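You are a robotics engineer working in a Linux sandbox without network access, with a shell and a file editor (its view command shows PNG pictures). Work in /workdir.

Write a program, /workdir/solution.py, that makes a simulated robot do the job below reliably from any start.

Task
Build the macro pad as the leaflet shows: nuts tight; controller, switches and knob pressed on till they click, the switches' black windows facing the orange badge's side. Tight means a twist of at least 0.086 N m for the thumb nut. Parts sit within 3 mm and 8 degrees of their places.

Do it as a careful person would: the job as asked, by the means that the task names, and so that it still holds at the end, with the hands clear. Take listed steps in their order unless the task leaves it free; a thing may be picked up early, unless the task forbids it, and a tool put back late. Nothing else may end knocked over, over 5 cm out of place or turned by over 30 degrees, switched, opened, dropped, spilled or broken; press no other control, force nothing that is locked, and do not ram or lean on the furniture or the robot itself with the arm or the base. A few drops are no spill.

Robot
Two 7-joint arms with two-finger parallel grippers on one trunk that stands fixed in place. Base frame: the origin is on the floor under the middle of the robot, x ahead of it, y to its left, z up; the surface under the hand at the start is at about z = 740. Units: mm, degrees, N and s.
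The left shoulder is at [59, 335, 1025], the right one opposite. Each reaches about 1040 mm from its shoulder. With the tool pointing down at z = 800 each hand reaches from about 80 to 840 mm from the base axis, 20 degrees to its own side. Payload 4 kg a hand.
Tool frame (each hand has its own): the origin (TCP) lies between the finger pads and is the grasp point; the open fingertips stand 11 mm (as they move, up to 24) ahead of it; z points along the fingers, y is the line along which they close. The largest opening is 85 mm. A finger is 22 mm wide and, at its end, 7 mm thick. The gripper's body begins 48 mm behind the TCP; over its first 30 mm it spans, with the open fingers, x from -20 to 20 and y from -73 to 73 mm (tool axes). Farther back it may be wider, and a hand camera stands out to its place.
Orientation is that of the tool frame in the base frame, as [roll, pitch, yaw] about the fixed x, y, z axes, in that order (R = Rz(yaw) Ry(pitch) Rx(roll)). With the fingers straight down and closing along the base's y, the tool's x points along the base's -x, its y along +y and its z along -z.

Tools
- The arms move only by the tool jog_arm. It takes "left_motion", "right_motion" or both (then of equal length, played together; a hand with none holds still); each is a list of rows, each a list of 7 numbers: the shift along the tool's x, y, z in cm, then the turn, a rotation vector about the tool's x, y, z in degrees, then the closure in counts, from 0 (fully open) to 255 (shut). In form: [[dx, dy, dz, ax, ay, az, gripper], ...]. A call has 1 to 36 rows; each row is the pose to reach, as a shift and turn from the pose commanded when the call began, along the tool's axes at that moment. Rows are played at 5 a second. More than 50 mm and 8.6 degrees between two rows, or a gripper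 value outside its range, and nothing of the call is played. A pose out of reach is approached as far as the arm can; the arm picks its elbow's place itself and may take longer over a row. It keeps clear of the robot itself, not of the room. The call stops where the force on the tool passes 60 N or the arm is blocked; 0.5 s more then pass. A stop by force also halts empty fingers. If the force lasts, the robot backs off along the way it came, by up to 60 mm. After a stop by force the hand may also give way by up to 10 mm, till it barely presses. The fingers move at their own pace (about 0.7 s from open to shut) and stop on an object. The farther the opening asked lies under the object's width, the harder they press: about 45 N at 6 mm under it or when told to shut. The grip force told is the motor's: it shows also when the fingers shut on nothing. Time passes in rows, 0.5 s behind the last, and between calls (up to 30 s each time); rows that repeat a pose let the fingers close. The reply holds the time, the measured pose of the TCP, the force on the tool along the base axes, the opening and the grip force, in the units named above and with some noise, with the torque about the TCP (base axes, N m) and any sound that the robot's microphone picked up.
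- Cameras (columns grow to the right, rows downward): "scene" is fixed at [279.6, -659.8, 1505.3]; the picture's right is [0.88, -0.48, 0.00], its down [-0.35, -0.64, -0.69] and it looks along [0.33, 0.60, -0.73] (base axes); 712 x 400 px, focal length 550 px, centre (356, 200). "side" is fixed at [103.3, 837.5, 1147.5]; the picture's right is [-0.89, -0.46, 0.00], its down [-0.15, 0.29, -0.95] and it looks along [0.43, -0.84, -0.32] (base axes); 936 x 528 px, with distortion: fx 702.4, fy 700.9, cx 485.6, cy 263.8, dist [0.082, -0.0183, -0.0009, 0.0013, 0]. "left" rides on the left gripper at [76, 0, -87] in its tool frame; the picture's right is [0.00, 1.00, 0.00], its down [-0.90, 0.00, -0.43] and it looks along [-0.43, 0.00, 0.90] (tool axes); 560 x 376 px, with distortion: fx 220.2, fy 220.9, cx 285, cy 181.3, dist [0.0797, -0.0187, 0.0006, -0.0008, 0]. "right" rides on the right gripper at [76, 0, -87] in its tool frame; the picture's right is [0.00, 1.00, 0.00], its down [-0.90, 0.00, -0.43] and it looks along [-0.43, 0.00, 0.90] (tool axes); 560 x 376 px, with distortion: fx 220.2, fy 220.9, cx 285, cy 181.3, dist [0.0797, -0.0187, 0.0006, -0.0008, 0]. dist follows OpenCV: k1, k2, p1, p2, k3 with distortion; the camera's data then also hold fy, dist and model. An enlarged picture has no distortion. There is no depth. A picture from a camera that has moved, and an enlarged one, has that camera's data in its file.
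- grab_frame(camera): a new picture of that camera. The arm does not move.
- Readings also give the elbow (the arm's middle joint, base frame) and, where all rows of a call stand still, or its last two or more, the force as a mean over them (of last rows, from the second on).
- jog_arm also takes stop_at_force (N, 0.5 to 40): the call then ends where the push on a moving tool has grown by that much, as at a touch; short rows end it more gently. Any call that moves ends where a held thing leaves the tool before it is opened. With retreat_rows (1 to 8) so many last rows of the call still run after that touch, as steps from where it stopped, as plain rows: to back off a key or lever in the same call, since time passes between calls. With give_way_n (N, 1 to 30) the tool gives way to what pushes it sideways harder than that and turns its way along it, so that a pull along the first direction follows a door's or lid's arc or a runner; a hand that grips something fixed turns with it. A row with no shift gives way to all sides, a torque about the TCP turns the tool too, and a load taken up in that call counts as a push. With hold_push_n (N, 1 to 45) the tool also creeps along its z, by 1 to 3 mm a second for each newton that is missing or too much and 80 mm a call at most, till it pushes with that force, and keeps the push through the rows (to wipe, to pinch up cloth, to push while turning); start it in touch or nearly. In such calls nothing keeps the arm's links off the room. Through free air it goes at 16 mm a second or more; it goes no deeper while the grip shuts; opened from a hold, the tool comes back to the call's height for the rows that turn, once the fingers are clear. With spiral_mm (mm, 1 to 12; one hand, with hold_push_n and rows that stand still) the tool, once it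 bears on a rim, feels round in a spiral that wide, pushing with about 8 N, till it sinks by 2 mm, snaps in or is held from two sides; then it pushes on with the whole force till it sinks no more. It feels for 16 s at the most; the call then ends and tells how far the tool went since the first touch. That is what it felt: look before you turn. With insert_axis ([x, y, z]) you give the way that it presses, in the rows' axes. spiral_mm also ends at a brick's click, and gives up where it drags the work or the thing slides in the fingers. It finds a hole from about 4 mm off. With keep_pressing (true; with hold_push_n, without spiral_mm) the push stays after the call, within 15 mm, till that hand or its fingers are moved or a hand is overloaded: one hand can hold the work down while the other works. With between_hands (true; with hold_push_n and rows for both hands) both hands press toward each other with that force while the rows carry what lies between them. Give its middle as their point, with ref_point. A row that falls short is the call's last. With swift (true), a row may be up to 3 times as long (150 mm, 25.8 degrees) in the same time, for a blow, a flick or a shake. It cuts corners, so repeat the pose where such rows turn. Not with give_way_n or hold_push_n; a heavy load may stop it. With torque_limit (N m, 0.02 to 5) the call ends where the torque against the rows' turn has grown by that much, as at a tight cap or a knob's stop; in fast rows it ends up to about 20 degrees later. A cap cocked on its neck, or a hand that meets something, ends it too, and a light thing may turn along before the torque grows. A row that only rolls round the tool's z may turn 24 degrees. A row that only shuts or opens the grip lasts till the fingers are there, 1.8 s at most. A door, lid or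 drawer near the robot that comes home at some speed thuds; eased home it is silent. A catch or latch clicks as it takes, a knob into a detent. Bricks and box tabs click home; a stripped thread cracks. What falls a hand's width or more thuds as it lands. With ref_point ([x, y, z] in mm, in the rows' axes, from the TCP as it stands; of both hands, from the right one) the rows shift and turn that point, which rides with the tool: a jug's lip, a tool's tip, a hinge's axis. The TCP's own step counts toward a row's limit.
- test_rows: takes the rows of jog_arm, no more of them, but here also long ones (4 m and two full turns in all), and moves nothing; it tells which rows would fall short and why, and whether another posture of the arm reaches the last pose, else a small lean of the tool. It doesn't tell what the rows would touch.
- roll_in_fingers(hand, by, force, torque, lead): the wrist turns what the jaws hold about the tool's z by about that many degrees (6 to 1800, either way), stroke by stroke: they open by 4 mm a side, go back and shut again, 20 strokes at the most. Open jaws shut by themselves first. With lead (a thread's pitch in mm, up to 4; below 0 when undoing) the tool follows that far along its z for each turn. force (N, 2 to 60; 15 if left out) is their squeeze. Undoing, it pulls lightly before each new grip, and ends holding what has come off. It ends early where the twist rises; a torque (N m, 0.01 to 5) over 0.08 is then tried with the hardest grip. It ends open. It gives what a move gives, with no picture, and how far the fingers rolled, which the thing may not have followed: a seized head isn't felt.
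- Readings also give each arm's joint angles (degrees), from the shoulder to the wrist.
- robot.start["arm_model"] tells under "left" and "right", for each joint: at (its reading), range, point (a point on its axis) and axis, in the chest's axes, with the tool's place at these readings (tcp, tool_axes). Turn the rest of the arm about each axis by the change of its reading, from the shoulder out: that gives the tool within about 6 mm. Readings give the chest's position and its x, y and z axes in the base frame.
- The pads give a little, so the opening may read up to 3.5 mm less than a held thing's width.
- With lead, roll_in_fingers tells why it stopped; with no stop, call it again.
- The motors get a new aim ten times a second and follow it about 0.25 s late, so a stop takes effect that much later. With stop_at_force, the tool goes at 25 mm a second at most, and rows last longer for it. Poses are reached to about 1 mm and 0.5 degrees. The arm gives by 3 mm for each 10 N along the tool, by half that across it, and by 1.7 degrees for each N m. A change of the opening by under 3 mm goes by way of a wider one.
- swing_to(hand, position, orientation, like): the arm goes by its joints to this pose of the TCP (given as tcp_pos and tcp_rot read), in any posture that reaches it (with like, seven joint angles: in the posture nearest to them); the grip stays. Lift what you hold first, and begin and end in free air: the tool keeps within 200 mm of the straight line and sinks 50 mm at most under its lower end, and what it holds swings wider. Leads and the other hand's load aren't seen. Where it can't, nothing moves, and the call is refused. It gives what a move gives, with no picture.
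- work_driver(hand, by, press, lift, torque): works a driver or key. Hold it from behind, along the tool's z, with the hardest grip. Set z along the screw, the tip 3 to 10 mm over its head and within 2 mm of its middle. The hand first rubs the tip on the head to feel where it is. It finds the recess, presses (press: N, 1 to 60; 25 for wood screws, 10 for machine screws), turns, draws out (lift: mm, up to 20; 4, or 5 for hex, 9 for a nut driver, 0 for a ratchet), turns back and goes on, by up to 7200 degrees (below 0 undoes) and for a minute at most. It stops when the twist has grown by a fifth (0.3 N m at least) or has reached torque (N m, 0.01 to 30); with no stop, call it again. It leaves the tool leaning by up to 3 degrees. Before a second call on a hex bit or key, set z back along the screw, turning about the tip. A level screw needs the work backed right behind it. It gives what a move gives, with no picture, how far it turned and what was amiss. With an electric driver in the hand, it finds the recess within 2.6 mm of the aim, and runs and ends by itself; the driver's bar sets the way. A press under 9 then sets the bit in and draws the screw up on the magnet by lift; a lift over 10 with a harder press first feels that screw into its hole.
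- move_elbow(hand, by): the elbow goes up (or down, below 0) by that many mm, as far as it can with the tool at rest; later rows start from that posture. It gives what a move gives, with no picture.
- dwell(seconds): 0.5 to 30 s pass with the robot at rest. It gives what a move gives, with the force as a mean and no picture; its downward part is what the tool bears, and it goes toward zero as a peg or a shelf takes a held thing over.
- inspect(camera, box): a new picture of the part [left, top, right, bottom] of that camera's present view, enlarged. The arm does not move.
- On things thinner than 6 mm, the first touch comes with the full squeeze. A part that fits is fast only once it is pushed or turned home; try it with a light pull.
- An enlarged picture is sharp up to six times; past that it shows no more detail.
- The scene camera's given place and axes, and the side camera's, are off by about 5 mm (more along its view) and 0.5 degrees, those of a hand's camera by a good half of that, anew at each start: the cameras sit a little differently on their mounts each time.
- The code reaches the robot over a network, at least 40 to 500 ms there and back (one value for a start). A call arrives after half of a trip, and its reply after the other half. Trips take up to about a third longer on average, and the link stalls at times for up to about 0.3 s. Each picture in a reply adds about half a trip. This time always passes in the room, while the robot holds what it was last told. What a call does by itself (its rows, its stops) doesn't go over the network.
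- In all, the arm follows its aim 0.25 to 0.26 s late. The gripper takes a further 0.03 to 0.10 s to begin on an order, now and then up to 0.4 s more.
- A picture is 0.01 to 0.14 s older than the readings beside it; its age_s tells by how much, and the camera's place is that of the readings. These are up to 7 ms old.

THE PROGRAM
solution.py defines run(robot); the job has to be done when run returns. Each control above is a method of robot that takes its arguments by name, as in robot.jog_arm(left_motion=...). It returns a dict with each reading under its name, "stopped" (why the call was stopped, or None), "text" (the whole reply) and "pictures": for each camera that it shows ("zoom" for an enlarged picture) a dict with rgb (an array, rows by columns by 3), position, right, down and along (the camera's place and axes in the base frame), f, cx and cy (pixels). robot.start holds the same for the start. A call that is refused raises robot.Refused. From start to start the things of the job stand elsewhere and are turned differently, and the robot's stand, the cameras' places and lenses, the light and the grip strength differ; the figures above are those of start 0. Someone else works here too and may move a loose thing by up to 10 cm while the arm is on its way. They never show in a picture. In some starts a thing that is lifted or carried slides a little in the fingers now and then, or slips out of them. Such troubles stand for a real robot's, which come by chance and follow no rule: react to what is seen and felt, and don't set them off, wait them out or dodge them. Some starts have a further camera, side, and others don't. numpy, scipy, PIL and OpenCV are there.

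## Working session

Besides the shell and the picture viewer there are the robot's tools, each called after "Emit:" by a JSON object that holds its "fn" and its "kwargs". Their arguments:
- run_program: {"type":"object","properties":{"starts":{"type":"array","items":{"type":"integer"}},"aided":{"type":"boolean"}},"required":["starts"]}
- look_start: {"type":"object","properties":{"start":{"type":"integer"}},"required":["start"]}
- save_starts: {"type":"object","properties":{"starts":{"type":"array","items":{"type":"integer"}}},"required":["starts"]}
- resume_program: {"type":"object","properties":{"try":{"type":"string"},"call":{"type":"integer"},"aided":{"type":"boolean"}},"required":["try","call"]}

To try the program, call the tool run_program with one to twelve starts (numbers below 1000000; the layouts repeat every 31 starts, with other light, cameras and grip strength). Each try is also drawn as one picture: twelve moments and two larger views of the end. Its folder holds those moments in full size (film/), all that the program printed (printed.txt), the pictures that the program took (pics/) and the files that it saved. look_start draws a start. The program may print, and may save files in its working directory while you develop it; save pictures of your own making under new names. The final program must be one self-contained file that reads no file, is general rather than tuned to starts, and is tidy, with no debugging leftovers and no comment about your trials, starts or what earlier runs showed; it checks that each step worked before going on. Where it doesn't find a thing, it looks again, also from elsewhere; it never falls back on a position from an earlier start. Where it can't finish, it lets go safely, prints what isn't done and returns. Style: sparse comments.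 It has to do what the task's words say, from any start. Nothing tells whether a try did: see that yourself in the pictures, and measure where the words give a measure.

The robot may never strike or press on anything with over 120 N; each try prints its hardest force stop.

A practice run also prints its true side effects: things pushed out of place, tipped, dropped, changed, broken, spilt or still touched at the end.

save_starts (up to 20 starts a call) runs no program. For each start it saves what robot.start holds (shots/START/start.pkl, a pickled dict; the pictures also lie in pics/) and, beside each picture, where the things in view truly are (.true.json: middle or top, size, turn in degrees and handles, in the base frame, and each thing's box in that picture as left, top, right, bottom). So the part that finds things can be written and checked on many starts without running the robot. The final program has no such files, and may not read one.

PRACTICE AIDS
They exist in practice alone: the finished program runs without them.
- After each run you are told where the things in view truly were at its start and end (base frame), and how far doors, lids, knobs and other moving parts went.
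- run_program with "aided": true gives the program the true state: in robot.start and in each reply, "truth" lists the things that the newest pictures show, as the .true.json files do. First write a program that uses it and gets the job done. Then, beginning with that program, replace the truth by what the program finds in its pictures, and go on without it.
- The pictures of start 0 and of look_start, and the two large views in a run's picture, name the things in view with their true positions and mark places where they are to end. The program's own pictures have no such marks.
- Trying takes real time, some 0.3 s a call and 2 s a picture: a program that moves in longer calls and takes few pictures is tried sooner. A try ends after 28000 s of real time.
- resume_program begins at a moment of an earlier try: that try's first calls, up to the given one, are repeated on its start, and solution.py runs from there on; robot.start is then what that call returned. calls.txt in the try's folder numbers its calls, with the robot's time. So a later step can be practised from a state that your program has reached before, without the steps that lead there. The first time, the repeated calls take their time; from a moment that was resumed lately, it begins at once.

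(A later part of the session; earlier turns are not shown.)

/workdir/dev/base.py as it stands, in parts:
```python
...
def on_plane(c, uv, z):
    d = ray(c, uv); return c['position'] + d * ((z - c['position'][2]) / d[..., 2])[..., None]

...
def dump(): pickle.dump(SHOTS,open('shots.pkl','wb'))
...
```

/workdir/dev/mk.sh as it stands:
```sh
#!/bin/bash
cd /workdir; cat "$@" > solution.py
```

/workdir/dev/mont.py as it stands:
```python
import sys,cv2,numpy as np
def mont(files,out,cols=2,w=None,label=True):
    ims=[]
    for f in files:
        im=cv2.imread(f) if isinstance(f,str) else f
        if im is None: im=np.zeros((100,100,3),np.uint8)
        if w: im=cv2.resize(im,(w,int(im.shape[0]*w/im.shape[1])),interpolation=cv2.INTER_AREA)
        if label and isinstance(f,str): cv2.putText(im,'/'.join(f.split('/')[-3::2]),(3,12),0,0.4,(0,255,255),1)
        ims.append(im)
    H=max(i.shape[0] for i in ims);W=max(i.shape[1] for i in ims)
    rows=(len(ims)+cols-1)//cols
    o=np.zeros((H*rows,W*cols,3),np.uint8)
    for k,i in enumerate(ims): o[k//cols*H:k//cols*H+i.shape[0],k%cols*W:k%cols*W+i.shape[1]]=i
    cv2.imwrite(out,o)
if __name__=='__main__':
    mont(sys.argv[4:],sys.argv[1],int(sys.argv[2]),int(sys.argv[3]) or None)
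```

View /workdir/dev/m1.png

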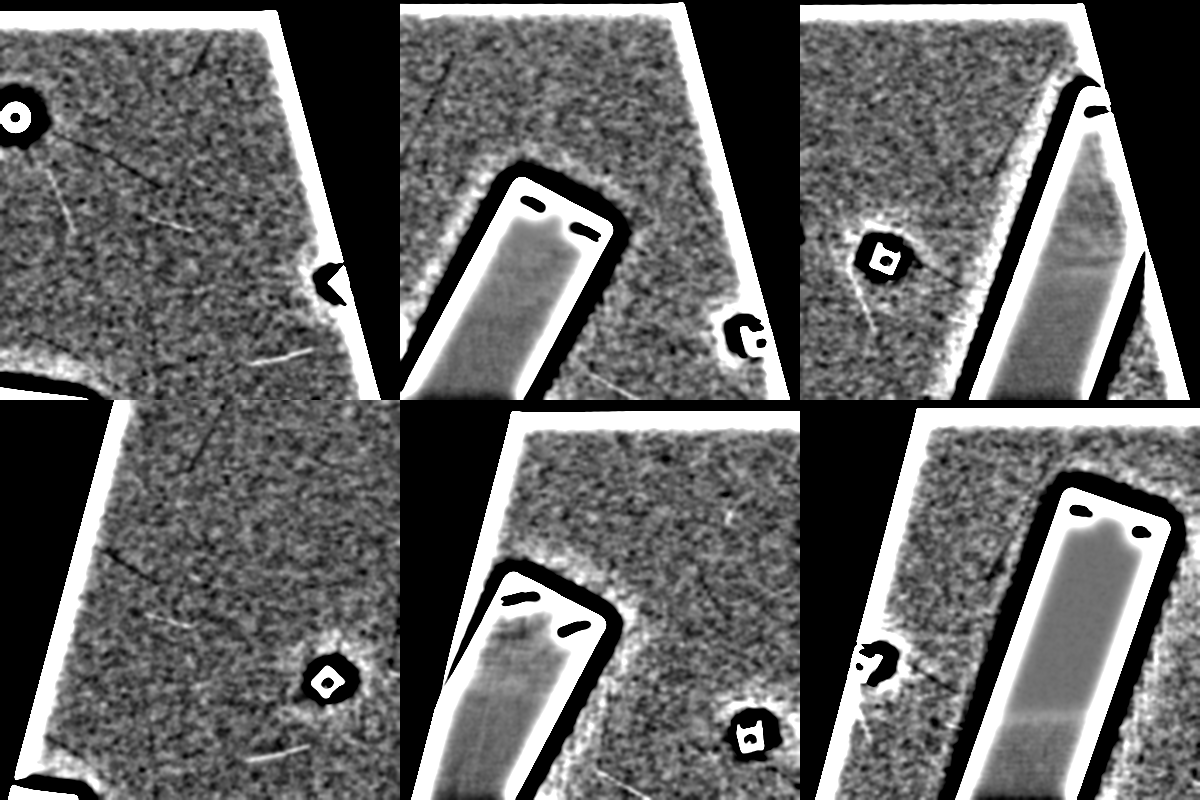

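```bash
cd /workdir; mkdir -p src; cat > src/a_core.py <<'E'
"""Builds the macro pad: four plates, four thumb nuts, controller, ten switches and the knob."""
import math

import cv2
import numpy as np
from scipy.optimize import least_squares
from scipy.spatial import ConvexHull
from scipy.spatial.transform import Rotation

EX, EY, EZ = np.eye(3)
CAM_AT = np.array([76.0, 0.0, -87.0])
CAM_AXES = np.array([[0, 1, 0], [-0.90225, 0, -0.43121], [-0.43121, 0, 0.90225]])
TOOL_DOWN = np.diag([-1.0, 1.0, -1.0])
WRIST = 309.5
REACH = 726.0


class Setback(Exception):
    """A step did not work out and may be tried again."""


class GiveUp(Exception):
    """The job cannot go on."""


# ---------------------------------------------------------------- geometry

def vec(*v):
    return np.array(v, float)


def norm(v):
    return float(np.linalg.norm(v))


def unit(v):
    return np.asarray(v, float) / (np.linalg.norm(v, axis=-1, keepdims=True) + 1e-12)


def turn(v):
    return cv2.Rodrigues(np.radians(np.asarray(v, float)))[0]


def rotvec(R):
    return Rotation.from_matrix(R).as_rotvec(degrees=True)


def rz(deg):
    return turn([0, 0, deg])


def wrap(deg, period=360.0):
    return (deg + period / 2) % period - period / 2


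def angle(a, b):
    return math.degrees(math.atan2(norm(np.cross(a, b)), float(np.dot(a, b))))


def swing(a, b):
    """The shortest turn that takes direction a to b."""
    axis = np.cross(a, b)
    if norm(axis) < 1e-9:
        axis = np.cross(a, EX if abs(a[0]) < 0.9 else EY)
    return turn(unit(axis) * angle(a, b))


def bearing(v):
    return math.degrees(math.atan2(v[1], v[0]))


class Pose:
    def __init__(self, p, R=None):
        self.p = np.array(p, float)
        self.R = np.eye(3) if R is None else np.array(R, float)

    def __matmul__(self, other):
        return Pose(self.p + self.R @ other.p, self.R @ other.R)

    def __call__(self, points):
        return np.asarray(points, float) @ self.R.T + self.p

    def inv(self):
        return Pose(-self.R.T @ self.p, self.R.T)

    def moved(self, d):
        return Pose(self.p + d, self.R)

    def raised(self, dz):
        return self.moved(EZ * dz)

    def at_height(self, z):
        return self.raised(z - self.p[2])

    @property
    def tilt(self):
        return angle(self.R[:, 2], EZ)

    @property
    def yaw(self):
        return bearing((swing(self.R[:, 2], EZ) @ self.R)[:, 0])

    def level(self):
        return Pose(self.p, rz(self.yaw))


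def tool_down(yaw, lean=0.0):
    """Fingers down, the camera's side facing away from yaw; lean swings the fingers toward yaw."""
    return rz(yaw) @ TOOL_DOWN @ turn([0, -lean, 0])


def split_tool(R):
    """A tool orientation as a yaw about the vertical and a lean (rotation vector) after it."""
    lean = swing(-EZ, R[:, 2])
    return bearing(-(lean.T @ R)[:, 0]), rotvec(lean)


def tip_ahead(opening):
    return float(np.interp(opening, [10, 18, 28, 46, 65, 75, 85], [24.1, 24.0, 23.5, 21.6, 17.5, 14.6, 10.8]))


# ---------------------------------------------------------------- cameras

class View:
    """A picture with the place of its camera."""

    def __init__(self, picture, arm=None):
        self.rgb = np.ascontiguousarray(picture["rgb"])
        self.f = vec(picture["f"], picture.get("fy") or picture["f"])
        self.c = vec(picture["cx"], picture["cy"])
        self.dist = picture.get("dist")
        self.size = vec(*self.rgb.shape[1::-1])
        self.cache = {}
        self.tool = None
        if arm is None:
            self.pos = np.array(picture["position"], float)
            self.axes = np.array([picture[k] for k in ("right", "down", "along")], float)
        else:
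            self.tool, self.opening, self.hand = arm.pose, arm.opening, arm.name
            self.mount(arm.mount)

    def mount(self, error, slip=np.zeros(6)):
        R = turn(slip[3:]) @ self.tool.R
        self.pos = self.tool.p + slip[:3] + R @ (CAM_AT + error[:3])
        self.axes = CAM_AXES @ (R @ turn(error[3:])).T

    def project(self, points):
        d = (np.asarray(points, float) - self.pos) @ self.axes.T
        xy = d[..., :2] / np.maximum(d[..., 2:], 1e-3)
        if self.dist is not None:
            r = np.minimum((xy ** 2).sum(-1, keepdims=True), 3.0)
            xy = xy * (1 + r * (self.dist[0] + r * self.dist[1]))
        return self.c + self.f * xy

    def rays(self, uv):
        seen = xy = (np.asarray(uv, float) - self.c) / self.f
        for _ in range(0 if self.dist is None else 8):
            r = (xy ** 2).sum(-1, keepdims=True)
            xy = seen / (1 + r * (self.dist[0] + r * self.dist[1]))
        return xy @ self.axes[:2] + self.axes[2]

    def on_level(self, uv, z):
        d = self.rays(uv)
        return self.pos + d * ((z - self.pos[2]) / d[..., 2:])

    def margin(self, uv):
        return np.minimum(uv, self.size - 1 - uv).min(-1)

    def sample(self, points, image=None):
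        """The picture at a grid of points, and how far inside the picture each lies."""
        uv = self.project(points).astype(np.float32)
        image = self.rgb if image is None else image
        return cv2.remap(image, uv[..., 0], uv[..., 1], cv2.INTER_LINEAR, borderMode=cv2.BORDER_REPLICATE), self.margin(uv)


def level_grid(centre, z, step, rows, cols=None):
    x = (np.arange(rows) - (rows - 1) / 2) * step + centre[0]
    y = (np.arange(cols or rows) - ((cols or rows) - 1) / 2) * step + centre[1]
    X, Y = np.meshgrid(x, y, indexing="ij")
    return np.stack([X, Y, np.full_like(X, z)], -1)


def blur(image, sigma):
    return cv2.GaussianBlur(image, (0, 0), sigma)


def disc(radius):
    return cv2.getStructuringElement(cv2.MORPH_ELLIPSE, (2 * radius + 1, 2 * radius + 1))


def grow(mask, radius):
    return cv2.dilate(mask.astype(np.uint8), disc(radius)) > 0


def shrink(mask, radius):
    return cv2.erode(mask.astype(np.uint8), disc(radius)) > 0


# ---------------------------------------------------------------- arms

class Link:
    """The connection to the robot, with its newest readings."""

    def __init__(self, robot):
        self.robot = robot
        self.last = robot.start

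    def do(self, control, **args):
        try:
            reply = getattr(self.robot, control)(**args)
        except self.robot.Refused as refusal:
            raise Setback(f"{control} was refused: {refusal}") from None
        if "left_tcp_pos" in reply:
            self.last = reply
        return reply


class Arm:
    def __init__(self, link, name):
        self.link, self.name = link, name
        self.side = 1 if name == "left" else -1
        start = link.robot.start
        self.shoulder = vec(*start["chest position"]) + vec(59, 335 * self.side, 0)
        self.lens = start["pictures"][name]
        self.mount = np.zeros(6)
        self.grip = self.opening
        self.aim, self.doubt = self.pose, 0.3

    def read(self, what):
        return self.link.last[f"{self.name}_{what}"]

    @property
    def pose(self):
        return Pose(self.read("tcp_pos"), Rotation.from_euler("xyz", self.read("tcp_rot"), degrees=True).as_matrix())

    @property
    def opening(self):
        return float(self.read("opening"))

    @property
    def force(self):
        return vec(*self.link.last.get(f"{self.name}_mean force", self.read("ft_force")))

    def twist(self, pose):
        """How far the wrist is wound at this pose, from 0 to 305 within its travel."""
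        yaw, _ = split_tool(pose.R)
        wound = self.side * (yaw - bearing(pose.p - pose.R[:, 2] * WRIST - self.shoulder))
        return (wound + 30) % 360 - 30

    def stretch(self, pose):
        return norm(pose.p - pose.R[:, 2] * WRIST - self.shoulder)

    def reaches(self, pose, spare=0.0):
        to_wrist = pose.p - pose.R[:, 2] * WRIST - self.shoulder
        d = norm(to_wrist)
        if not 260 < d < REACH - spare or not -5 <= self.twist(pose) <= 300:
            return False
        along = to_wrist / d
        near = (421 ** 2 - 314.5 ** 2 + d * d) / (2 * d)
        elbow = along * near + unit(EZ - along * along[2]) * math.sqrt(max(421 ** 2 - near ** 2, 0))
        return angle(to_wrist - elbow, pose.R[:, 2]) < 110 and self.side * to_wrist[1] > -620 and to_wrist[0] > 60

    def path(self, a, b, step=45.0, spin=8.0):
        """Poses from a to b that turn the way the wrist's travel allows."""
        (yaw_a, lean_a), (yaw_b, lean_b) = split_tool(a.R), split_tool(b.R)
        wound = self.side * (self.twist(b) - self.twist(a))
        swept = bearing(b.p - b.R[:, 2] * WRIST - self.shoulder) - bearing(a.p - a.R[:, 2] * WRIST - self.shoulder)
        by = wound + swept + wrap(yaw_b - yaw_a - wound - swept)
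        if abs(wrap(yaw_b - yaw_a)) < 20 and norm(b.p - a.p) < 80:
            by = wrap(yaw_b - yaw_a)
        lean_a, lean_b = rz(-yaw_a) @ lean_a, rz(-yaw_b) @ lean_b
        n = max(1, math.ceil(norm(b.p - a.p) / step), math.ceil(math.hypot(by, norm(lean_b - lean_a)) / spin))
        return [Pose(a.p + (b.p - a.p) * t, rz(yaw_a + by * t) @ turn(lean_a + (lean_b - lean_a) * t) @ TOOL_DOWN)
                for t in np.arange(1, n + 1) / n]

    def rows(self, poses, grips):
        back = self.aim.inv()
        return [[*map(float, (back @ q).p / 10), *map(float, rotvec((back @ q).R)), float(np.clip(255 - 3 * g, 0, 255))]
                for q, g in zip(poses, grips)]

    def play(self, poses, grip=None, **options):
        """Plays poses in as many calls as needed and returns the last reply."""
        grips = list(np.broadcast_to(self.grip if grip is None else grip, len(poses)))
        while True:
            n = 1
            while n < min(36, len(poses)) and norm(rotvec(self.aim.R.T @ poses[n].R)) < 165:
                n += 1
            reply = self.link.do("jog_arm", **{f"{self.name}_motion": self.rows(poses[:n], grips[:n])}, **options)
            self.grip = float(grips[n - 1])
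            reply["short"] = "short by" in reply["text"] or "out of reach" in reply["text"]
            if reply["stopped"] or reply["short"] or "hold_push_n" in options or "give_way_n" in options:
                self.resync(poses[:n] if "on the row's line" in reply["text"] else None)
                return reply
            self.aim = poses[n - 1]
            poses, grips = poses[n:], grips[n:]
            if not poses:
                return reply

    def resync(self, line=None):
        now = self.pose
        if line is not None and norm(line[-1].p - self.aim.p) > 0.1 and norm(rotvec(line[-1].R.T @ self.aim.R)) < 0.5:
            along = unit(line[-1].p - self.aim.p)
            self.aim = self.aim.moved(along * np.dot(now.p - self.aim.p, along))
            self.doubt = max(self.doubt, 0.4)
        else:
            self.aim, self.doubt = now, 1.0

    def learn(self):
        """In free air the tool scatters round its aim, which shows where the aim is."""
        now = self.pose
        gain = self.doubt / (self.doubt + 0.6)
        self.doubt = self.doubt * (1 - gain) + 0.05
        self.aim = Pose(self.aim.p + gain * (now.p - self.aim.p), turn(gain * rotvec(now.R @ self.aim.R.T)) @ self.aim.R)

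    def move(self, *goals, grip=None, rest=0, step=45.0):
        poses = []
        for goal in goals:
            poses += self.path(poses[-1] if poses else self.aim, goal, step)
        reply = self.play(poses + poses[-1:] * rest, grip)
        if reply["stopped"] or (reply["short"] and norm(self.pose.p - goals[-1].p) > 4):
            raise Setback(f"the {self.name} hand did not get there: {reply['stopped'] or 'out of reach'}")
        self.learn()

    def settle(self, goal, within=0.4, tries=4, axes=vec(1, 1, 0)):
        """Nudges the tool until it stands close to the goal."""
        for _ in range(tries):
            off = (goal.p - self.pose.p) * axes
            if norm(off) <= within:
                return
            self.play([Pose(self.aim.p + 0.7 * off, goal.R)] * 2)

    def feel(self, goal, force, step=3.0):
        """Moves straight toward the goal and tells whether it met something on the way."""
        return bool(self.play(self.path(self.aim, goal, step), stop_at_force=force)["stopped"])

    def set_grip(self, opening, rows=2):
        self.play([self.aim] * rows, opening)

    def camera(self, pose=None):
        view = View(self.lens, self)
        if pose is not None:
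            view.tool = pose
            view.mount(self.mount)
        return view

    def look(self, point=None, zoom=1.0):
        if zoom <= 1:
            return View(self.link.do("grab_frame", camera=self.name)["pictures"][self.name], self)
        whole = self.camera()
        half = whole.size / 2 / zoom
        uv = np.clip(whole.project(point), half, whole.size - half)
        box = [int(round(x)) for x in (*(uv - half), *(uv + half))]
        return View(self.link.do("inspect", camera=self.name, box=box)["pictures"]["zoom"], self)


# ---------------------------------------------------------------- calibration on the table's grain

def grain(view, grid):
    grey, inside = view.sample(grid, view.rgb.astype(np.float32).mean(2))
    fine = blur(grey, 1.3) / (blur(grey, 7) + 1) - 1
    fine -= blur(fine, 7)
    busy = grow((np.abs(fine) > 0.035) | (inside < 3), 6)
    return np.where(busy, 0, fine).astype(np.float32), busy


def grain_matches(a, b, grid, reach, half=22):
    """Pixel pairs that show the same spots of the table in two pictures."""
    (fine_a, busy_a), (fine_b, busy_b) = a[1], b[1]
    pairs, pad, step = [], half + reach, grid[1, 0, 0] - grid[0, 0, 0]
    for i in range(pad, grid.shape[0] - pad, 2 * half):
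        for j in range(pad, grid.shape[1] - pad, 2 * half):
            patch = np.s_[i - half:i + half + 1, j - half:j + half + 1]
            if busy_a[patch].mean() > 0.1 or busy_b[patch].mean() > 0.1:
                continue
            score = cv2.matchTemplate(fine_b[i - pad:i + pad + 1, j - pad:j + pad + 1], fine_a[patch], cv2.TM_CCOEFF_NORMED)
            r, c = np.unravel_index(score.argmax(), score.shape)
            if score[r, c] < 0.55 or not (0 < r < 2 * reach and 0 < c < 2 * reach):
                continue
            dr, dc = (0.5 * (s[0] - s[2]) / (s[0] - 2 * s[1] + s[2]) for s in (score[r - 1:r + 2, c], score[r, c - 1:c + 2]))
            shift = vec(r + dr - reach, c + dc - reach, 0) * step
            pairs.append([a[0].project(grid[i, j]), b[0].project(grid[i, j] + shift)])
    return np.array(pairs).reshape(-1, 2, 2)


def solve_mount(views, spot, table):
    """The hand camera's error of place and direction, or None where the pictures don't tell it."""
    grid = level_grid(spot, table, 0.4, 480)
    x = np.zeros(6 + 6 * len(views))
    spread = np.r_[[3.0] * 3, [0.4] * 3, np.tile([0.13] * 3 + [0.04] * 3, len(views))]

    def place(x):
        for k, view in enumerate(views):
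            view.mount(x[:6], x[6 + 6 * k:12 + 6 * k])

    for reach in (34, 6):
        place(x)
        flat = [(view, grain(view, grid)) for view in views]
        links = [(a, b, grain_matches(flat[a], flat[b], grid, reach))
                 for a in range(len(views)) for b in range(a + 1, min(a + 4, len(views)))]
        links = [link for link in links if len(link[2]) >= 4]
        if len({k for link in links for k in link[:2]}) < len(views) - 1:
            return None

        def gaps(x):
            place(x)
            return np.concatenate([(views[a].on_level(uv[:, 0], table) - views[b].on_level(uv[:, 1], table))[:, :2].ravel()
                                   for a, b, uv in links])

        for scale in (1.5, 0.15) if reach > 10 else (0.12,):
            x = least_squares(lambda x: np.r_[np.arcsinh(gaps(x) / scale) * scale / 0.12, x / spread], x, x_scale=spread, max_nfev=15).x
    good = np.median(np.abs(gaps(x))) < 0.15
    return x[:6] if good else None
E
cat > dev/dbg.py <<'E'

import pickle, time, os
np.set_printoptions(precision=2, suppress=True, linewidth=170)
_n=[0]
def save_view(v,tag=''):
    d={k:x for k,x in v.__dict__.items() if k not in('cache','tool','rgb')}
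    d['png']=cv2.imencode('.png',v.rgb)[1]
    if v.tool is not None: d['tool']=(v.tool.p,v.tool.R)
    d['tag']=tag; d['n']=_n[0]; _n[0]+=1; v.n=d['n']
    with open('views.pkl','ab') as f: pickle.dump(d,f)
    return v
def load_views(path):
    out=[]
    with open(path,'rb') as f:
        while True:
            try: d=pickle.load(f)
            except EOFError: return out
            v=View.__new__(View); v.__dict__.update(d); v.rgb=cv2.imdecode(d['png'],1); v.cache={}
            v.tool=Pose(*d['tool']) if 'tool' in d else None
            out.append(v)
def extra(r):
    return ' | '.join(l for l in r['text'].split('\n') if not l.startswith(('time:','left_','right_','chest','left joints','right joints')))
def show(a,tag=''):
    r=a.link.last; h=a.name
    print(tag,'t',r['time'],'p',r[h+'_tcp_pos'],'r',r[h+'_tcp_rot'],'F',a.force,'T',r[h+'_ft_torque'],'o',r[h+'_opening'],'g',r[h+'_grip_force'],extra(r)[:400])
Pose.__repr__=lambda s:f"<{s.p} tilt {s.tilt:.1f} yaw {s.yaw:.1f}>"
E
cat > dev/e1.py <<'E'
def calibrate(arm, spot):
    base=bearing(spot-arm.shoulder)
    arm.move(Pose([*spot[:2],830],tool_down(base+arm.side*10)),grip=0)
    arm.move(arm.aim.at_height(772)); arm.feel(arm.aim.at_height(750),3); table=arm.pose.p[2]-24.0; print('table',table)
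    spot=vec(*spot[:2],table)
    arm.move(arm.aim.raised(50))
    views=[]
    for yaw,lean,at in [(10,0,(0,0,70)),(10,0,(85,35,70)),(10,25,(10,0,85)),(100,0,(30,-35,70)),(190,0,(0,0,70)),(190,0,(80,0,120))]:
        R=tool_down(base+arm.side*yaw,lean)
        arm.move(Pose(spot-R@at,R),grip=85,rest=2); views.append(save_view(arm.look(spot,2),'cal'))
    t=time.time(); m=solve_mount(views,spot,table); print('mount',m,time.time()-t)
    if m is not None: arm.mount=m
def peek(arm,P,yaw,at,zoom,tag,lean=0):
    R=tool_down(yaw,lean); arm.move(Pose(vec(*P)-R@at,R),rest=2); return save_view(arm.look(vec(*P),zoom),tag)
def run(robot):
    link=Link(robot); L=Arm(link,'left'); Rr=Arm(link,'right')
    L.move(Pose([400,420,950],tool_down(30)))
    calibrate(Rr,vec(420,-150,740))
    for yaw,at,lean in[(0,(76,0,70),0),(0,(-20,0,55),0),(-90,(-20,0,55),0),(-20,(-10,0,65),35)]:
        peek(Rr,(476,-29,747),yaw,at,6,'sw',lean)
    peek(Rr,(451,21,745),0,(-10,0,65),6,'nut',35)
    peek(Rr,(626,-178,750),0,(-10,0,65),6,'ctl',35)
    peek(Rr,(626,-178,750),-90,(-10,0,65),6,'ctl',35)
    peek(Rr,(626,-178,750),0,(76,0,70),6,'ctl')
    Rr.move(Pose([480,-100,900],tool_down(-90)))
    L.move(Pose([440,130,900],tool_down(-45+45,0)))
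    keep=Rr.aim
    for yaw in(-90,0):
        Rr.move(Pose([480,-130,900],tool_down(yaw)),grip=20)
        save_view(View(link.do('inspect',camera='side',box=[400,40,760,330])['pictures']['zoom']),'grip')
    Rr.move(Pose([400,-420,950],tool_down(-30)))
    calibrate(L,vec(370,130,740))
    for tag,P,yaw in[('base',(543,10,748),0),('spacer',(469,267,756),12),('pcb',(552,285,754),12),('frame',(635,303,757),12),('plate',(718,320,753.5),12)]:
        far=P[0]>620
        for s in(-1,1):
            Q=vec(*P)+rz(yaw)@vec(0,45*s,0)
            peek(L,Q,yaw,(20 if P[0]>700 else 76,0,75),3,tag)
        peek(L,P,yaw,(-20,0,85),1.8,tag,20)
    for yaw,at,lean in[(0,(60,0,70),0),(0,(-10,0,65),35)]:
        peek(L,(715,-20,748),yaw,at,3,'knob',lean) if lean else None
E
dev/mk.sh src/a_core.py dev/dbg.py dev/e1.py; python3 - <<'E'
import sys; sys.path.insert(0,'/workdir/dev')
from base import *
st=pickle.load(open('/workdir/shots/0/start.pkl','rb'))
print(on_plane(st['pictures']['scene'],[407,192],748.))
E
```

```text
[716.32 -57.43 748.  ]
```

Emit:
{"fn": "run_program", "kwargs": {"starts": [0]}}

```text
start 0: the program crashed; ended at 94 s after 49 calls; force stops 0; side effects: none; picture: runs/009_start0/film.png
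truly, at the start (base frame, mm): steel base middle [543.0, 10.0, 754.0], turned -90.0 degrees; bottom frame middle [635.0, 303.0, 754.0], turned -78.0 degrees; pad circuit board middle [552.0, 285.0, 762.0], turned -78.0 degrees; spacer frame middle [469.0, 267.0, 754.0], turned -78.0 degrees; switch plate middle [718.0, 320.0, 753.0], turned -78.0 degrees; thumb nut middle [451.0, 21.0, 745.0], turned 120.0 degrees; thumb nut middle [390.0, -246.0, 745.0], turned 106.0 degrees; thumb nut middle [669.0, -313.0, 750.0], turned -146.0 degrees; thumb nut middle [344.0, -45.0, 745.0], turned 126.0 degrees; plug-in controller middle [626.0, -178.0, 750.0], turned 85.0 degrees; pad switch middle [630.0, -39.0, 747.0], turned -107.0 degrees; pad switch middle [640.0, 101.0, 747.0], turned -43.0 degrees; pad switch middle [706.0, -302.0, 751.0], turned 165.0 degrees; pad switch middle [537.0, -279.0, 755.0], turned 64.0 degrees; pad switch middle [476.0, -29.0, 747.0], turned 90.0 degrees; pad switch middle [670.0, -357.0, 747.0], turned 162.0 degrees
truly, at the end (base frame, mm): steel base middle [543.0, 10.0, 754.0], turned -90.0 degrees; bottom frame middle [635.0, 303.0, 754.0], turned -78.0 degrees; pad circuit board middle [552.0, 285.0, 762.0], turned -78.0 degrees; spacer frame middle [469.0, 267.0, 754.0], turned -78.0 degrees; switch plate middle [718.0, 320.0, 753.0], turned -78.0 degrees; thumb nut middle [451.0, 21.0, 745.0], turned 120.0 degrees; thumb nut middle [390.0, -246.0, 745.0], turned 106.0 degrees; thumb nut middle [669.0, -313.0, 750.0], turned -146.0 degrees; thumb nut middle [344.0, -45.0, 745.0], turned 126.0 degrees; plug-in controller middle [626.0, -178.0, 750.0], turned 85.0 degrees; pad switch middle [630.0, -39.0, 747.0], turned -107.0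 degrees; pad switch middle [640.0, 101.0, 747.0], turned -43.0 degrees; pad switch middle [706.0, -302.0, 751.0], turned 165.0 degrees; pad switch middle [537.0, -279.0, 755.0], turned 64.0 degrees; pad switch middle [476.0, -29.0, 747.0], turned 90.0 degrees; pad switch middle [670.0, -357.0, 747.0], turned 162.0 degrees
table 739.8
mount [ 2.25 -0.33 -2.01 -0.37 -0.   -0.04] 2.049151659011841
table 739.9
Traceback (most recent call last):
  File "solution.py", line 470, in run
    calibrate(L,vec(370,130,740))
    ~~~~~~~~~^^^^^^^^^^^^^^^^^^^^
  File "solution.py", line 448, in calibrate
    arm.move(Pose(spot-R@at,R),grip=85,rest=2); views.append(save_view(arm.look(spot,2),'cal'))
    ~~~~~~~~^^^^^^^^^^^^^^^^^^^^^^^^^^^^^^^^^^
  File "solution.py", line 321, in move
    raise Setback(f"the {self.name} hand did not get there: {reply['stopped'] or 'out of reach'}")
<run_path>.Setback: the left hand did not get there: out of reach
```

```bash
cd /workdir; cat >> dev/dbg.py <<'E'
_do=Link.do
def _do2(self,control,**a):
    r=_do(self,control,**a)
    if 'short by' in r['text'] or 'out of reach' in r['text']: print('   SHORT',extra(r)[:300])
    return r
Link.do=_do2
E
python3 - <<'E'
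s=open('/workdir/dev/e1.py').read()
a=s.index("    L.move(Pose([400,420,950]"); b=s.index("    Rr.move(Pose([400,-420,950]")
s=s[:a]+s[b:]
s=s.replace("vec(370,130,740)","vec(410,90,740)").replace("(10,25,(10,0,85))","(10,18,(10,0,85))").replace("(715,-20,748)","(716,-57,748)")
s=s[:s.index("    for yaw,at,lean in[(0,(60,0,70),0)")]
s+='''    L.move(Pose([400,420,950],tool_down(30)))
    Rr.mount=vec(2.25,-0.33,-2.01,-0.37,0,-0.04)
    for yaw,at,lean in[(0,(0,0,70),0),(0,(-10,0,65),35)]:
        peek(Rr,(716,-57,748),yaw,at,6,'knob',lean)
'''
open('/workdir/dev/e1.py','w').write(s)
E
dev/mk.sh src/a_core.py dev/dbg.py dev/e1.py
cat > dev/env.py <<'E'
import glob,sys
sys.path.insert(0,'/workdir/dev')
from mont import mont
for _f in sorted(glob.glob('/workdir/src/*.py'))+['/workdir/dev/dbg.py']: exec(compile(open(_f).read(),_f,'exec'))
def V(run,tag=None):
    vs=load_views(glob.glob(f'/workdir/runs/{run}*/views.pkl')[0]); return [v for v in vs if tag is None or v.tag in (tag if isinstance(tag,tuple) else (tag,))]
def out(ims,name='m1',cols=3,w=None): mont([np.ascontiguousarray(i[...,::-1]) for i in ims],f'/workdir/dev/{name}.png',cols,w)
E
cd dev; python3 -c "
from env import *
out([v.rgb for v in V('009','grip')],cols=2)"
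```

```text
(no output)
```

Emit:
{"fn": "run_program", "kwargs": {"starts": [0]}}

```text
start 0: the program ran to its end; ended at 86 s after 52 calls; force stops 0; side effects: none; picture: runs/010_start0/film.png
truly, at the start (base frame, mm): steel base middle [543.0, 10.0, 754.0], turned -90.0 degrees; bottom frame middle [635.0, 303.0, 754.0], turned -78.0 degrees; pad circuit board middle [552.0, 285.0, 762.0], turned -78.0 degrees; spacer frame middle [469.0, 267.0, 754.0], turned -78.0 degrees; switch plate middle [718.0, 320.0, 753.0], turned -78.0 degrees; thumb nut middle [451.0, 21.0, 745.0], turned 120.0 degrees; thumb nut middle [390.0, -246.0, 745.0], turned 106.0 degrees; thumb nut middle [669.0, -313.0, 750.0], turned -146.0 degrees; thumb nut middle [344.0, -45.0, 745.0], turned 126.0 degrees; plug-in controller middle [626.0, -178.0, 750.0], turned 85.0 degrees; pad switch middle [630.0, -39.0, 747.0], turned -107.0 degrees; pad switch middle [640.0, 101.0, 747.0], turned -43.0 degrees; pad switch middle [706.0, -302.0, 751.0], turned 165.0 degrees; pad switch middle [537.0, -279.0, 755.0], turned 64.0 degrees; pad switch middle [476.0, -29.0, 747.0], turned 90.0 degrees; pad switch middle [670.0, -357.0, 747.0], turned 162.0 degrees
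truly, at the end (base frame, mm): steel base middle [543.0, 10.0, 754.0], turned -90.0 degrees; bottom frame middle [635.0, 303.0, 754.0], turned -78.0 degrees; pad circuit board middle [552.0, 285.0, 762.0], turned -78.0 degrees; spacer frame middle [469.0, 267.0, 754.0], turned -78.0 degrees; switch plate middle [718.0, 320.0, 753.0], turned -78.0 degrees; thumb nut middle [451.0, 21.0, 745.0], turned 120.0 degrees; thumb nut middle [390.0, -246.0, 745.0], turned 106.0 degrees; thumb nut middle [669.0, -313.0, 750.0], turned -146.0 degrees; thumb nut middle [344.0, -45.0, 745.0], turned 126.0 degrees; plug-in controller middle [626.0, -178.0, 750.0], turned 85.0 degrees; pad switch middle [630.0, -39.0, 747.0], turned -107.0 degrees; pad switch middle [640.0, 101.0, 747.0], turned -43.0 degrees; pad switch middle [706.0, -302.0, 751.0], turned 165.0 degrees; pad switch middle [537.0, -279.0, 755.0], turned 64.0 degrees; pad switch middle [476.0, -29.0, 747.0], turned 90.0 degrees; pad switch middle [670.0, -357.0, 747.0], turned 162.0 degrees
table 740.1
mount [-0.75  1.6   4.44 -0.17 -0.16  0.14] 2.0293374061584473
```

View /workdir/dev/m1.png

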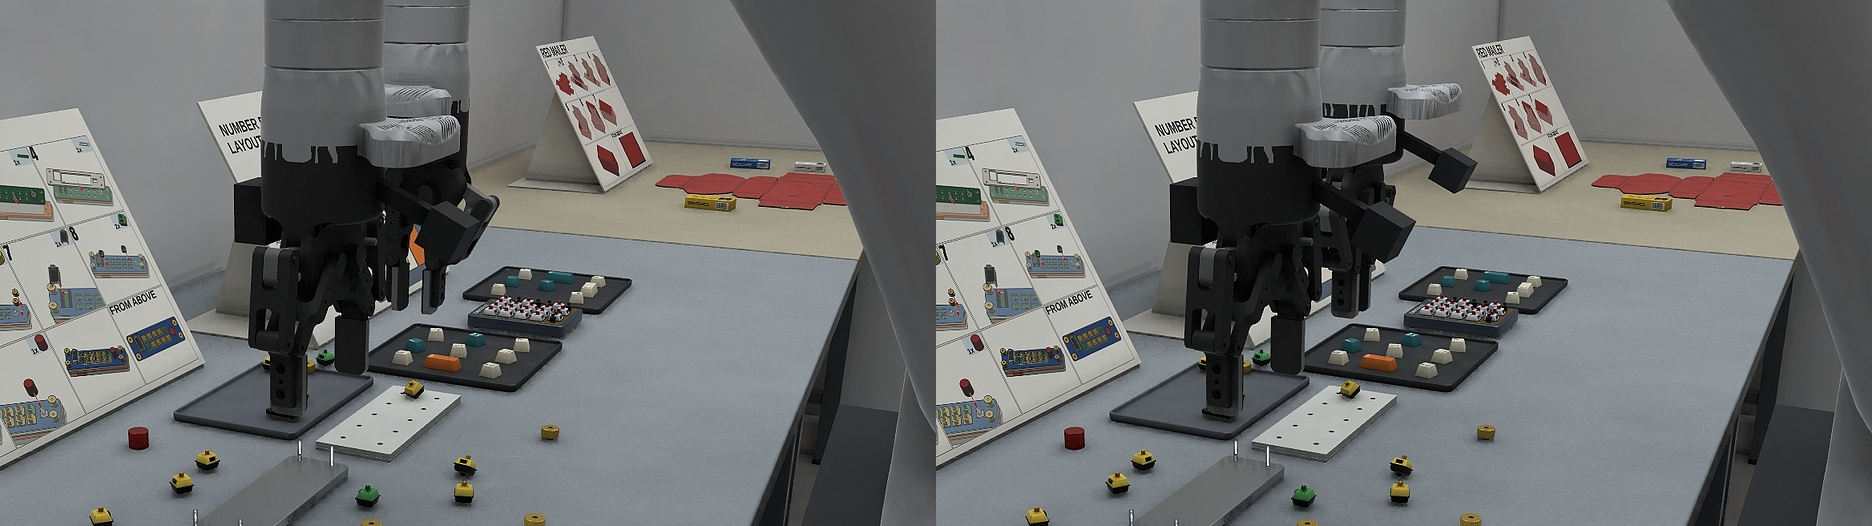

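```bash
cd /workdir/dev; cat > t.py <<'E'
from env import *
vs=V('010')
def ortho(v,pose,z,res=.125,L=196,W=66):
    g=level_grid((0,0),0,res,int(L/res),int(W/res)); g=g.transpose(1,0,2)[::-1]
    return v.sample(pose(g)+[0,0,z])
ims=[]
for tag,P,yaw,z in[('base',(543,10),-90,748),('spacer',(469,267),-78,755.5),('pcb',(552,285),-78,753.6),('frame',(635,303),-78,757),('plate',(718,320),-78,753.5)]:
    w=[v for v in vs if v.tag==tag]; pose=Pose([*P,0],rz(yaw))
    (a,ma),(b,mb)=[ortho(v,pose,z) for v in w[:2]]
    im=np.where((ma>mb)[...,None],a,b); ims.append(cv2.resize(im,None,fx=.55,fy=.55,interpolation=3))
    if tag!='base':
        for v in w[:2]:
            im,m=ortho(v,pose,z,.1); hsv=cv2.cvtColor(im,cv2.COLOR_RGB2HSV)
            k=(im.mean(2)>165) if tag=='spacer' else (hsv[...,1]>110)&(np.abs(hsv[...,0].astype(int)-{'pcb':72,'frame':11,'plate':109}[tag])<12)&(hsv[...,2]>(.8*np.median(hsv[...,2][hsv[...,1]>110])))
            cs,hi=cv2.findContours((k&(m>1)).astype(np.uint8),cv2.RETR_CCOMP,cv2.CHAIN_APPROX_NONE)
            o=[]
            for c in cs:
                if cv2.contourArea(c)>900:
                    (x,y),(a,b),t=cv2.minAreaRect(c)
                    if t>45: a,b,t=b,a,t-90
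                    o.append((round((x-979.5)/10,2),round((329.5-y)/10,2),round(a/10,1),round(b/10,1),round(t,1)))
            print(tag,sorted(o))
ims.append(cv2.resize(V('010','base')[2].rgb,(560,376))[:290])
out(ims,cols=2)
out([v.rgb[60:320,130:430] for v in V('010','knob')+V('009',('sw','nut'))]+[v.rgb[50:350,100:460] for v in V('009','ctl')],'m2',5)
E
python3 t.py
```

```text
spacer [(36.2, -0.35, 110.4, 56.1, 0.1), (60.3, -0.35, 14.7, 14.6, 0.0), (81.35, -15.4, 4.9, 4.9, 45.0), (81.38, 14.63, 4.9, 4.9, 45.0)]
spacer [(-82.77, -18.93, 4.9, 4.9, 45.0), (-82.7, 19.2, 4.9, 4.9, 45.0), (-61.65, 6.65, 21.4, 36.4, -0.0), (-36.68, 0.04, 112.2, 56.0, 0.1)]
pcb [(-14.6, 9.35, 4.5, 13.2, 0.0), (-12.46, -8.15, 1.9, 10.7, -9.5), (-3.65, 11.75, 3.8, 3.7, 45.0), (-1.45, -8.53, 8.8, 5.0, 41.5), (0.0, -9.85, 13.5, 13.4, 0.0), (0.0, -9.85, 14.7, 14.4, 0.0), (0.05, 9.25, 4.9, 4.9, 45.0), (0.05, 9.3, 14.6, 14.5, -0.0), (0.1, -14.95, 4.7, 2.8, -0.0), (0.1, 9.25, 13.5, 13.4, 0.0), (15.33, 11.74, 3.8, 3.8, -26.6), (17.61, -8.57, 8.9, 4.9, 40.7), (19.05, -15.05, 4.6, 3.0, 0.0), (19.05, -9.9, 13.4, 13.5, 0.0), (19.05, -9.85, 14.6, 14.4, 0.0), (19.1, 9.2, 14.7, 14.5, 0.0), (19.15, 4.05, 4.6, 3.0, 0.0), (19.15, 9.21, 5.0, 5.0, 39.8), (19.15, 9.25, 13.4, 13.4, 0.0), (36.25, -0.33, 111.6, 55.9, 0.2), (36.5, 10.0, 9.0, 5.0, 26.6), (36.55, -8.82, 9.0, 5.1, 35.0), (38.15, -9.95, 13.4, 13.4, 0.0), (38.2, 9.2, 14.7, 14.5, 0.0), (38.25, -15.05, 4.6, 2.8, 0.0), (38.25, -9.85, 14.6, 14.6, -0.0), (38.25, 4.0, 4.6, 2.9, 0.0), (38.25, 9.25, 13.4, 13.4, 0.0), (60.45, 0.85, 17.4, 15.8, 0.0), (82.15, -15.45, 8.5, 8.5, 45.0), (82.23, 14.47, 8.6, 8.6, 45.0)]
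pcb [(-82.47, -18.88, 8.6, 8.6, 45.0), (-82.35, 19.1, 8.7, 8.6, 45.0), (-63.04, 6.91, 28.3, 36.7, 0.9), (-40.09, -8.68, 9.0, 5.2, 26.6), (-39.75, 10.81, 9.0, 5.1, 44.0), (-38.45, -14.75, 4.8, 3.0, -0.0), (-38.4, -9.5, 14.7, 14.7, 0.0), (-38.35, -9.55, 13.4, 13.4, 0.0), (-38.35, 9.6, 13.4, 13.3, 0.0), (-38.35, 9.6, 14.8, 14.5, 0.0), (-36.35, 0.04, 112.0, 56.0, 0.2), (-21.0, -8.78, 9.0, 5.2, 24.5), (-20.68, 10.85, 8.8, 5.0, 41.5), (-19.25, -14.75, 4.6, 2.8, 0.0), (-19.25, -9.55, 13.4, 13.4, 0.0), (-19.25, -9.55, 14.6, 14.6, 0.0), (-19.25, 9.55, 13.4, 13.4, 0.0), (-19.2, 9.55, 14.7, 14.6, 0.0), (-1.87, -8.85, 9.0, 5.2, 25.1), (-1.8, 10.44, 8.9, 5.0, 29.7), (-0.2, -9.55, 14.7, 14.6, -0.0), (-0.15, -9.65, 13.4, 13.4, 0.0), (-0.1, -14.75, 4.7, 2.8, -0.0), (-0.1, 9.5, 13.5, 13.5, 0.0), (-0.1, 9.5, 14.7, 14.5, 0.0), (14.77, 9.46, 5.2, 13.5, 1.6)]
frame [(16.65, -23.9, 53.6, 7.7, 0.0), (36.92, 4.3, 111.0, 47.3, 0.1), (82.55, 14.9, 5.0, 4.9, 0.0)]
frame [(-83.13, -10.28, 10.0, 23.4, -13.6), (-81.28, 19.02, 5.1, 5.0, 45.0), (-36.05, 0.05, 110.4, 55.8, 0.0)]
plate [(0.0, -9.55, 14.5, 14.4, -0.0), (0.1, 9.4, 14.5, 14.3, 0.0), (19.05, -9.65, 14.6, 14.4, -0.0), (19.1, 9.35, 14.5, 14.4, -0.0), (31.67, -0.14, 120.6, 55.9, 0.2), (38.07, 9.32, 14.7, 14.5, 0.5), (38.1, -9.7, 14.5, 14.5, 0.0), (60.95, -0.25, 14.6, 14.8, 0.0), (81.8, -15.3, 4.9, 4.9, -0.0), (82.03, 14.63, 4.9, 5.0, 45.0)]
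plate [(-82.58, -18.58, 5.0, 4.9, 33.7), (-82.45, 19.55, 5.0, 5.2, 0.0), (-61.4, 7.17, 21.6, 36.8, -0.2), (-38.55, -9.1, 14.6, 14.5, 0.0), (-38.45, 9.9, 14.6, 14.7, 0.0), (-31.2, 0.4, 122.7, 56.1, 0.0), (-19.45, -9.2, 14.6, 14.5, -0.0), (-19.4, 9.9, 14.7, 14.5, 0.0), (-0.3, -9.2, 14.5, 14.5, 0.0), (-0.3, 9.9, 14.5, 14.5, -0.0)]
```

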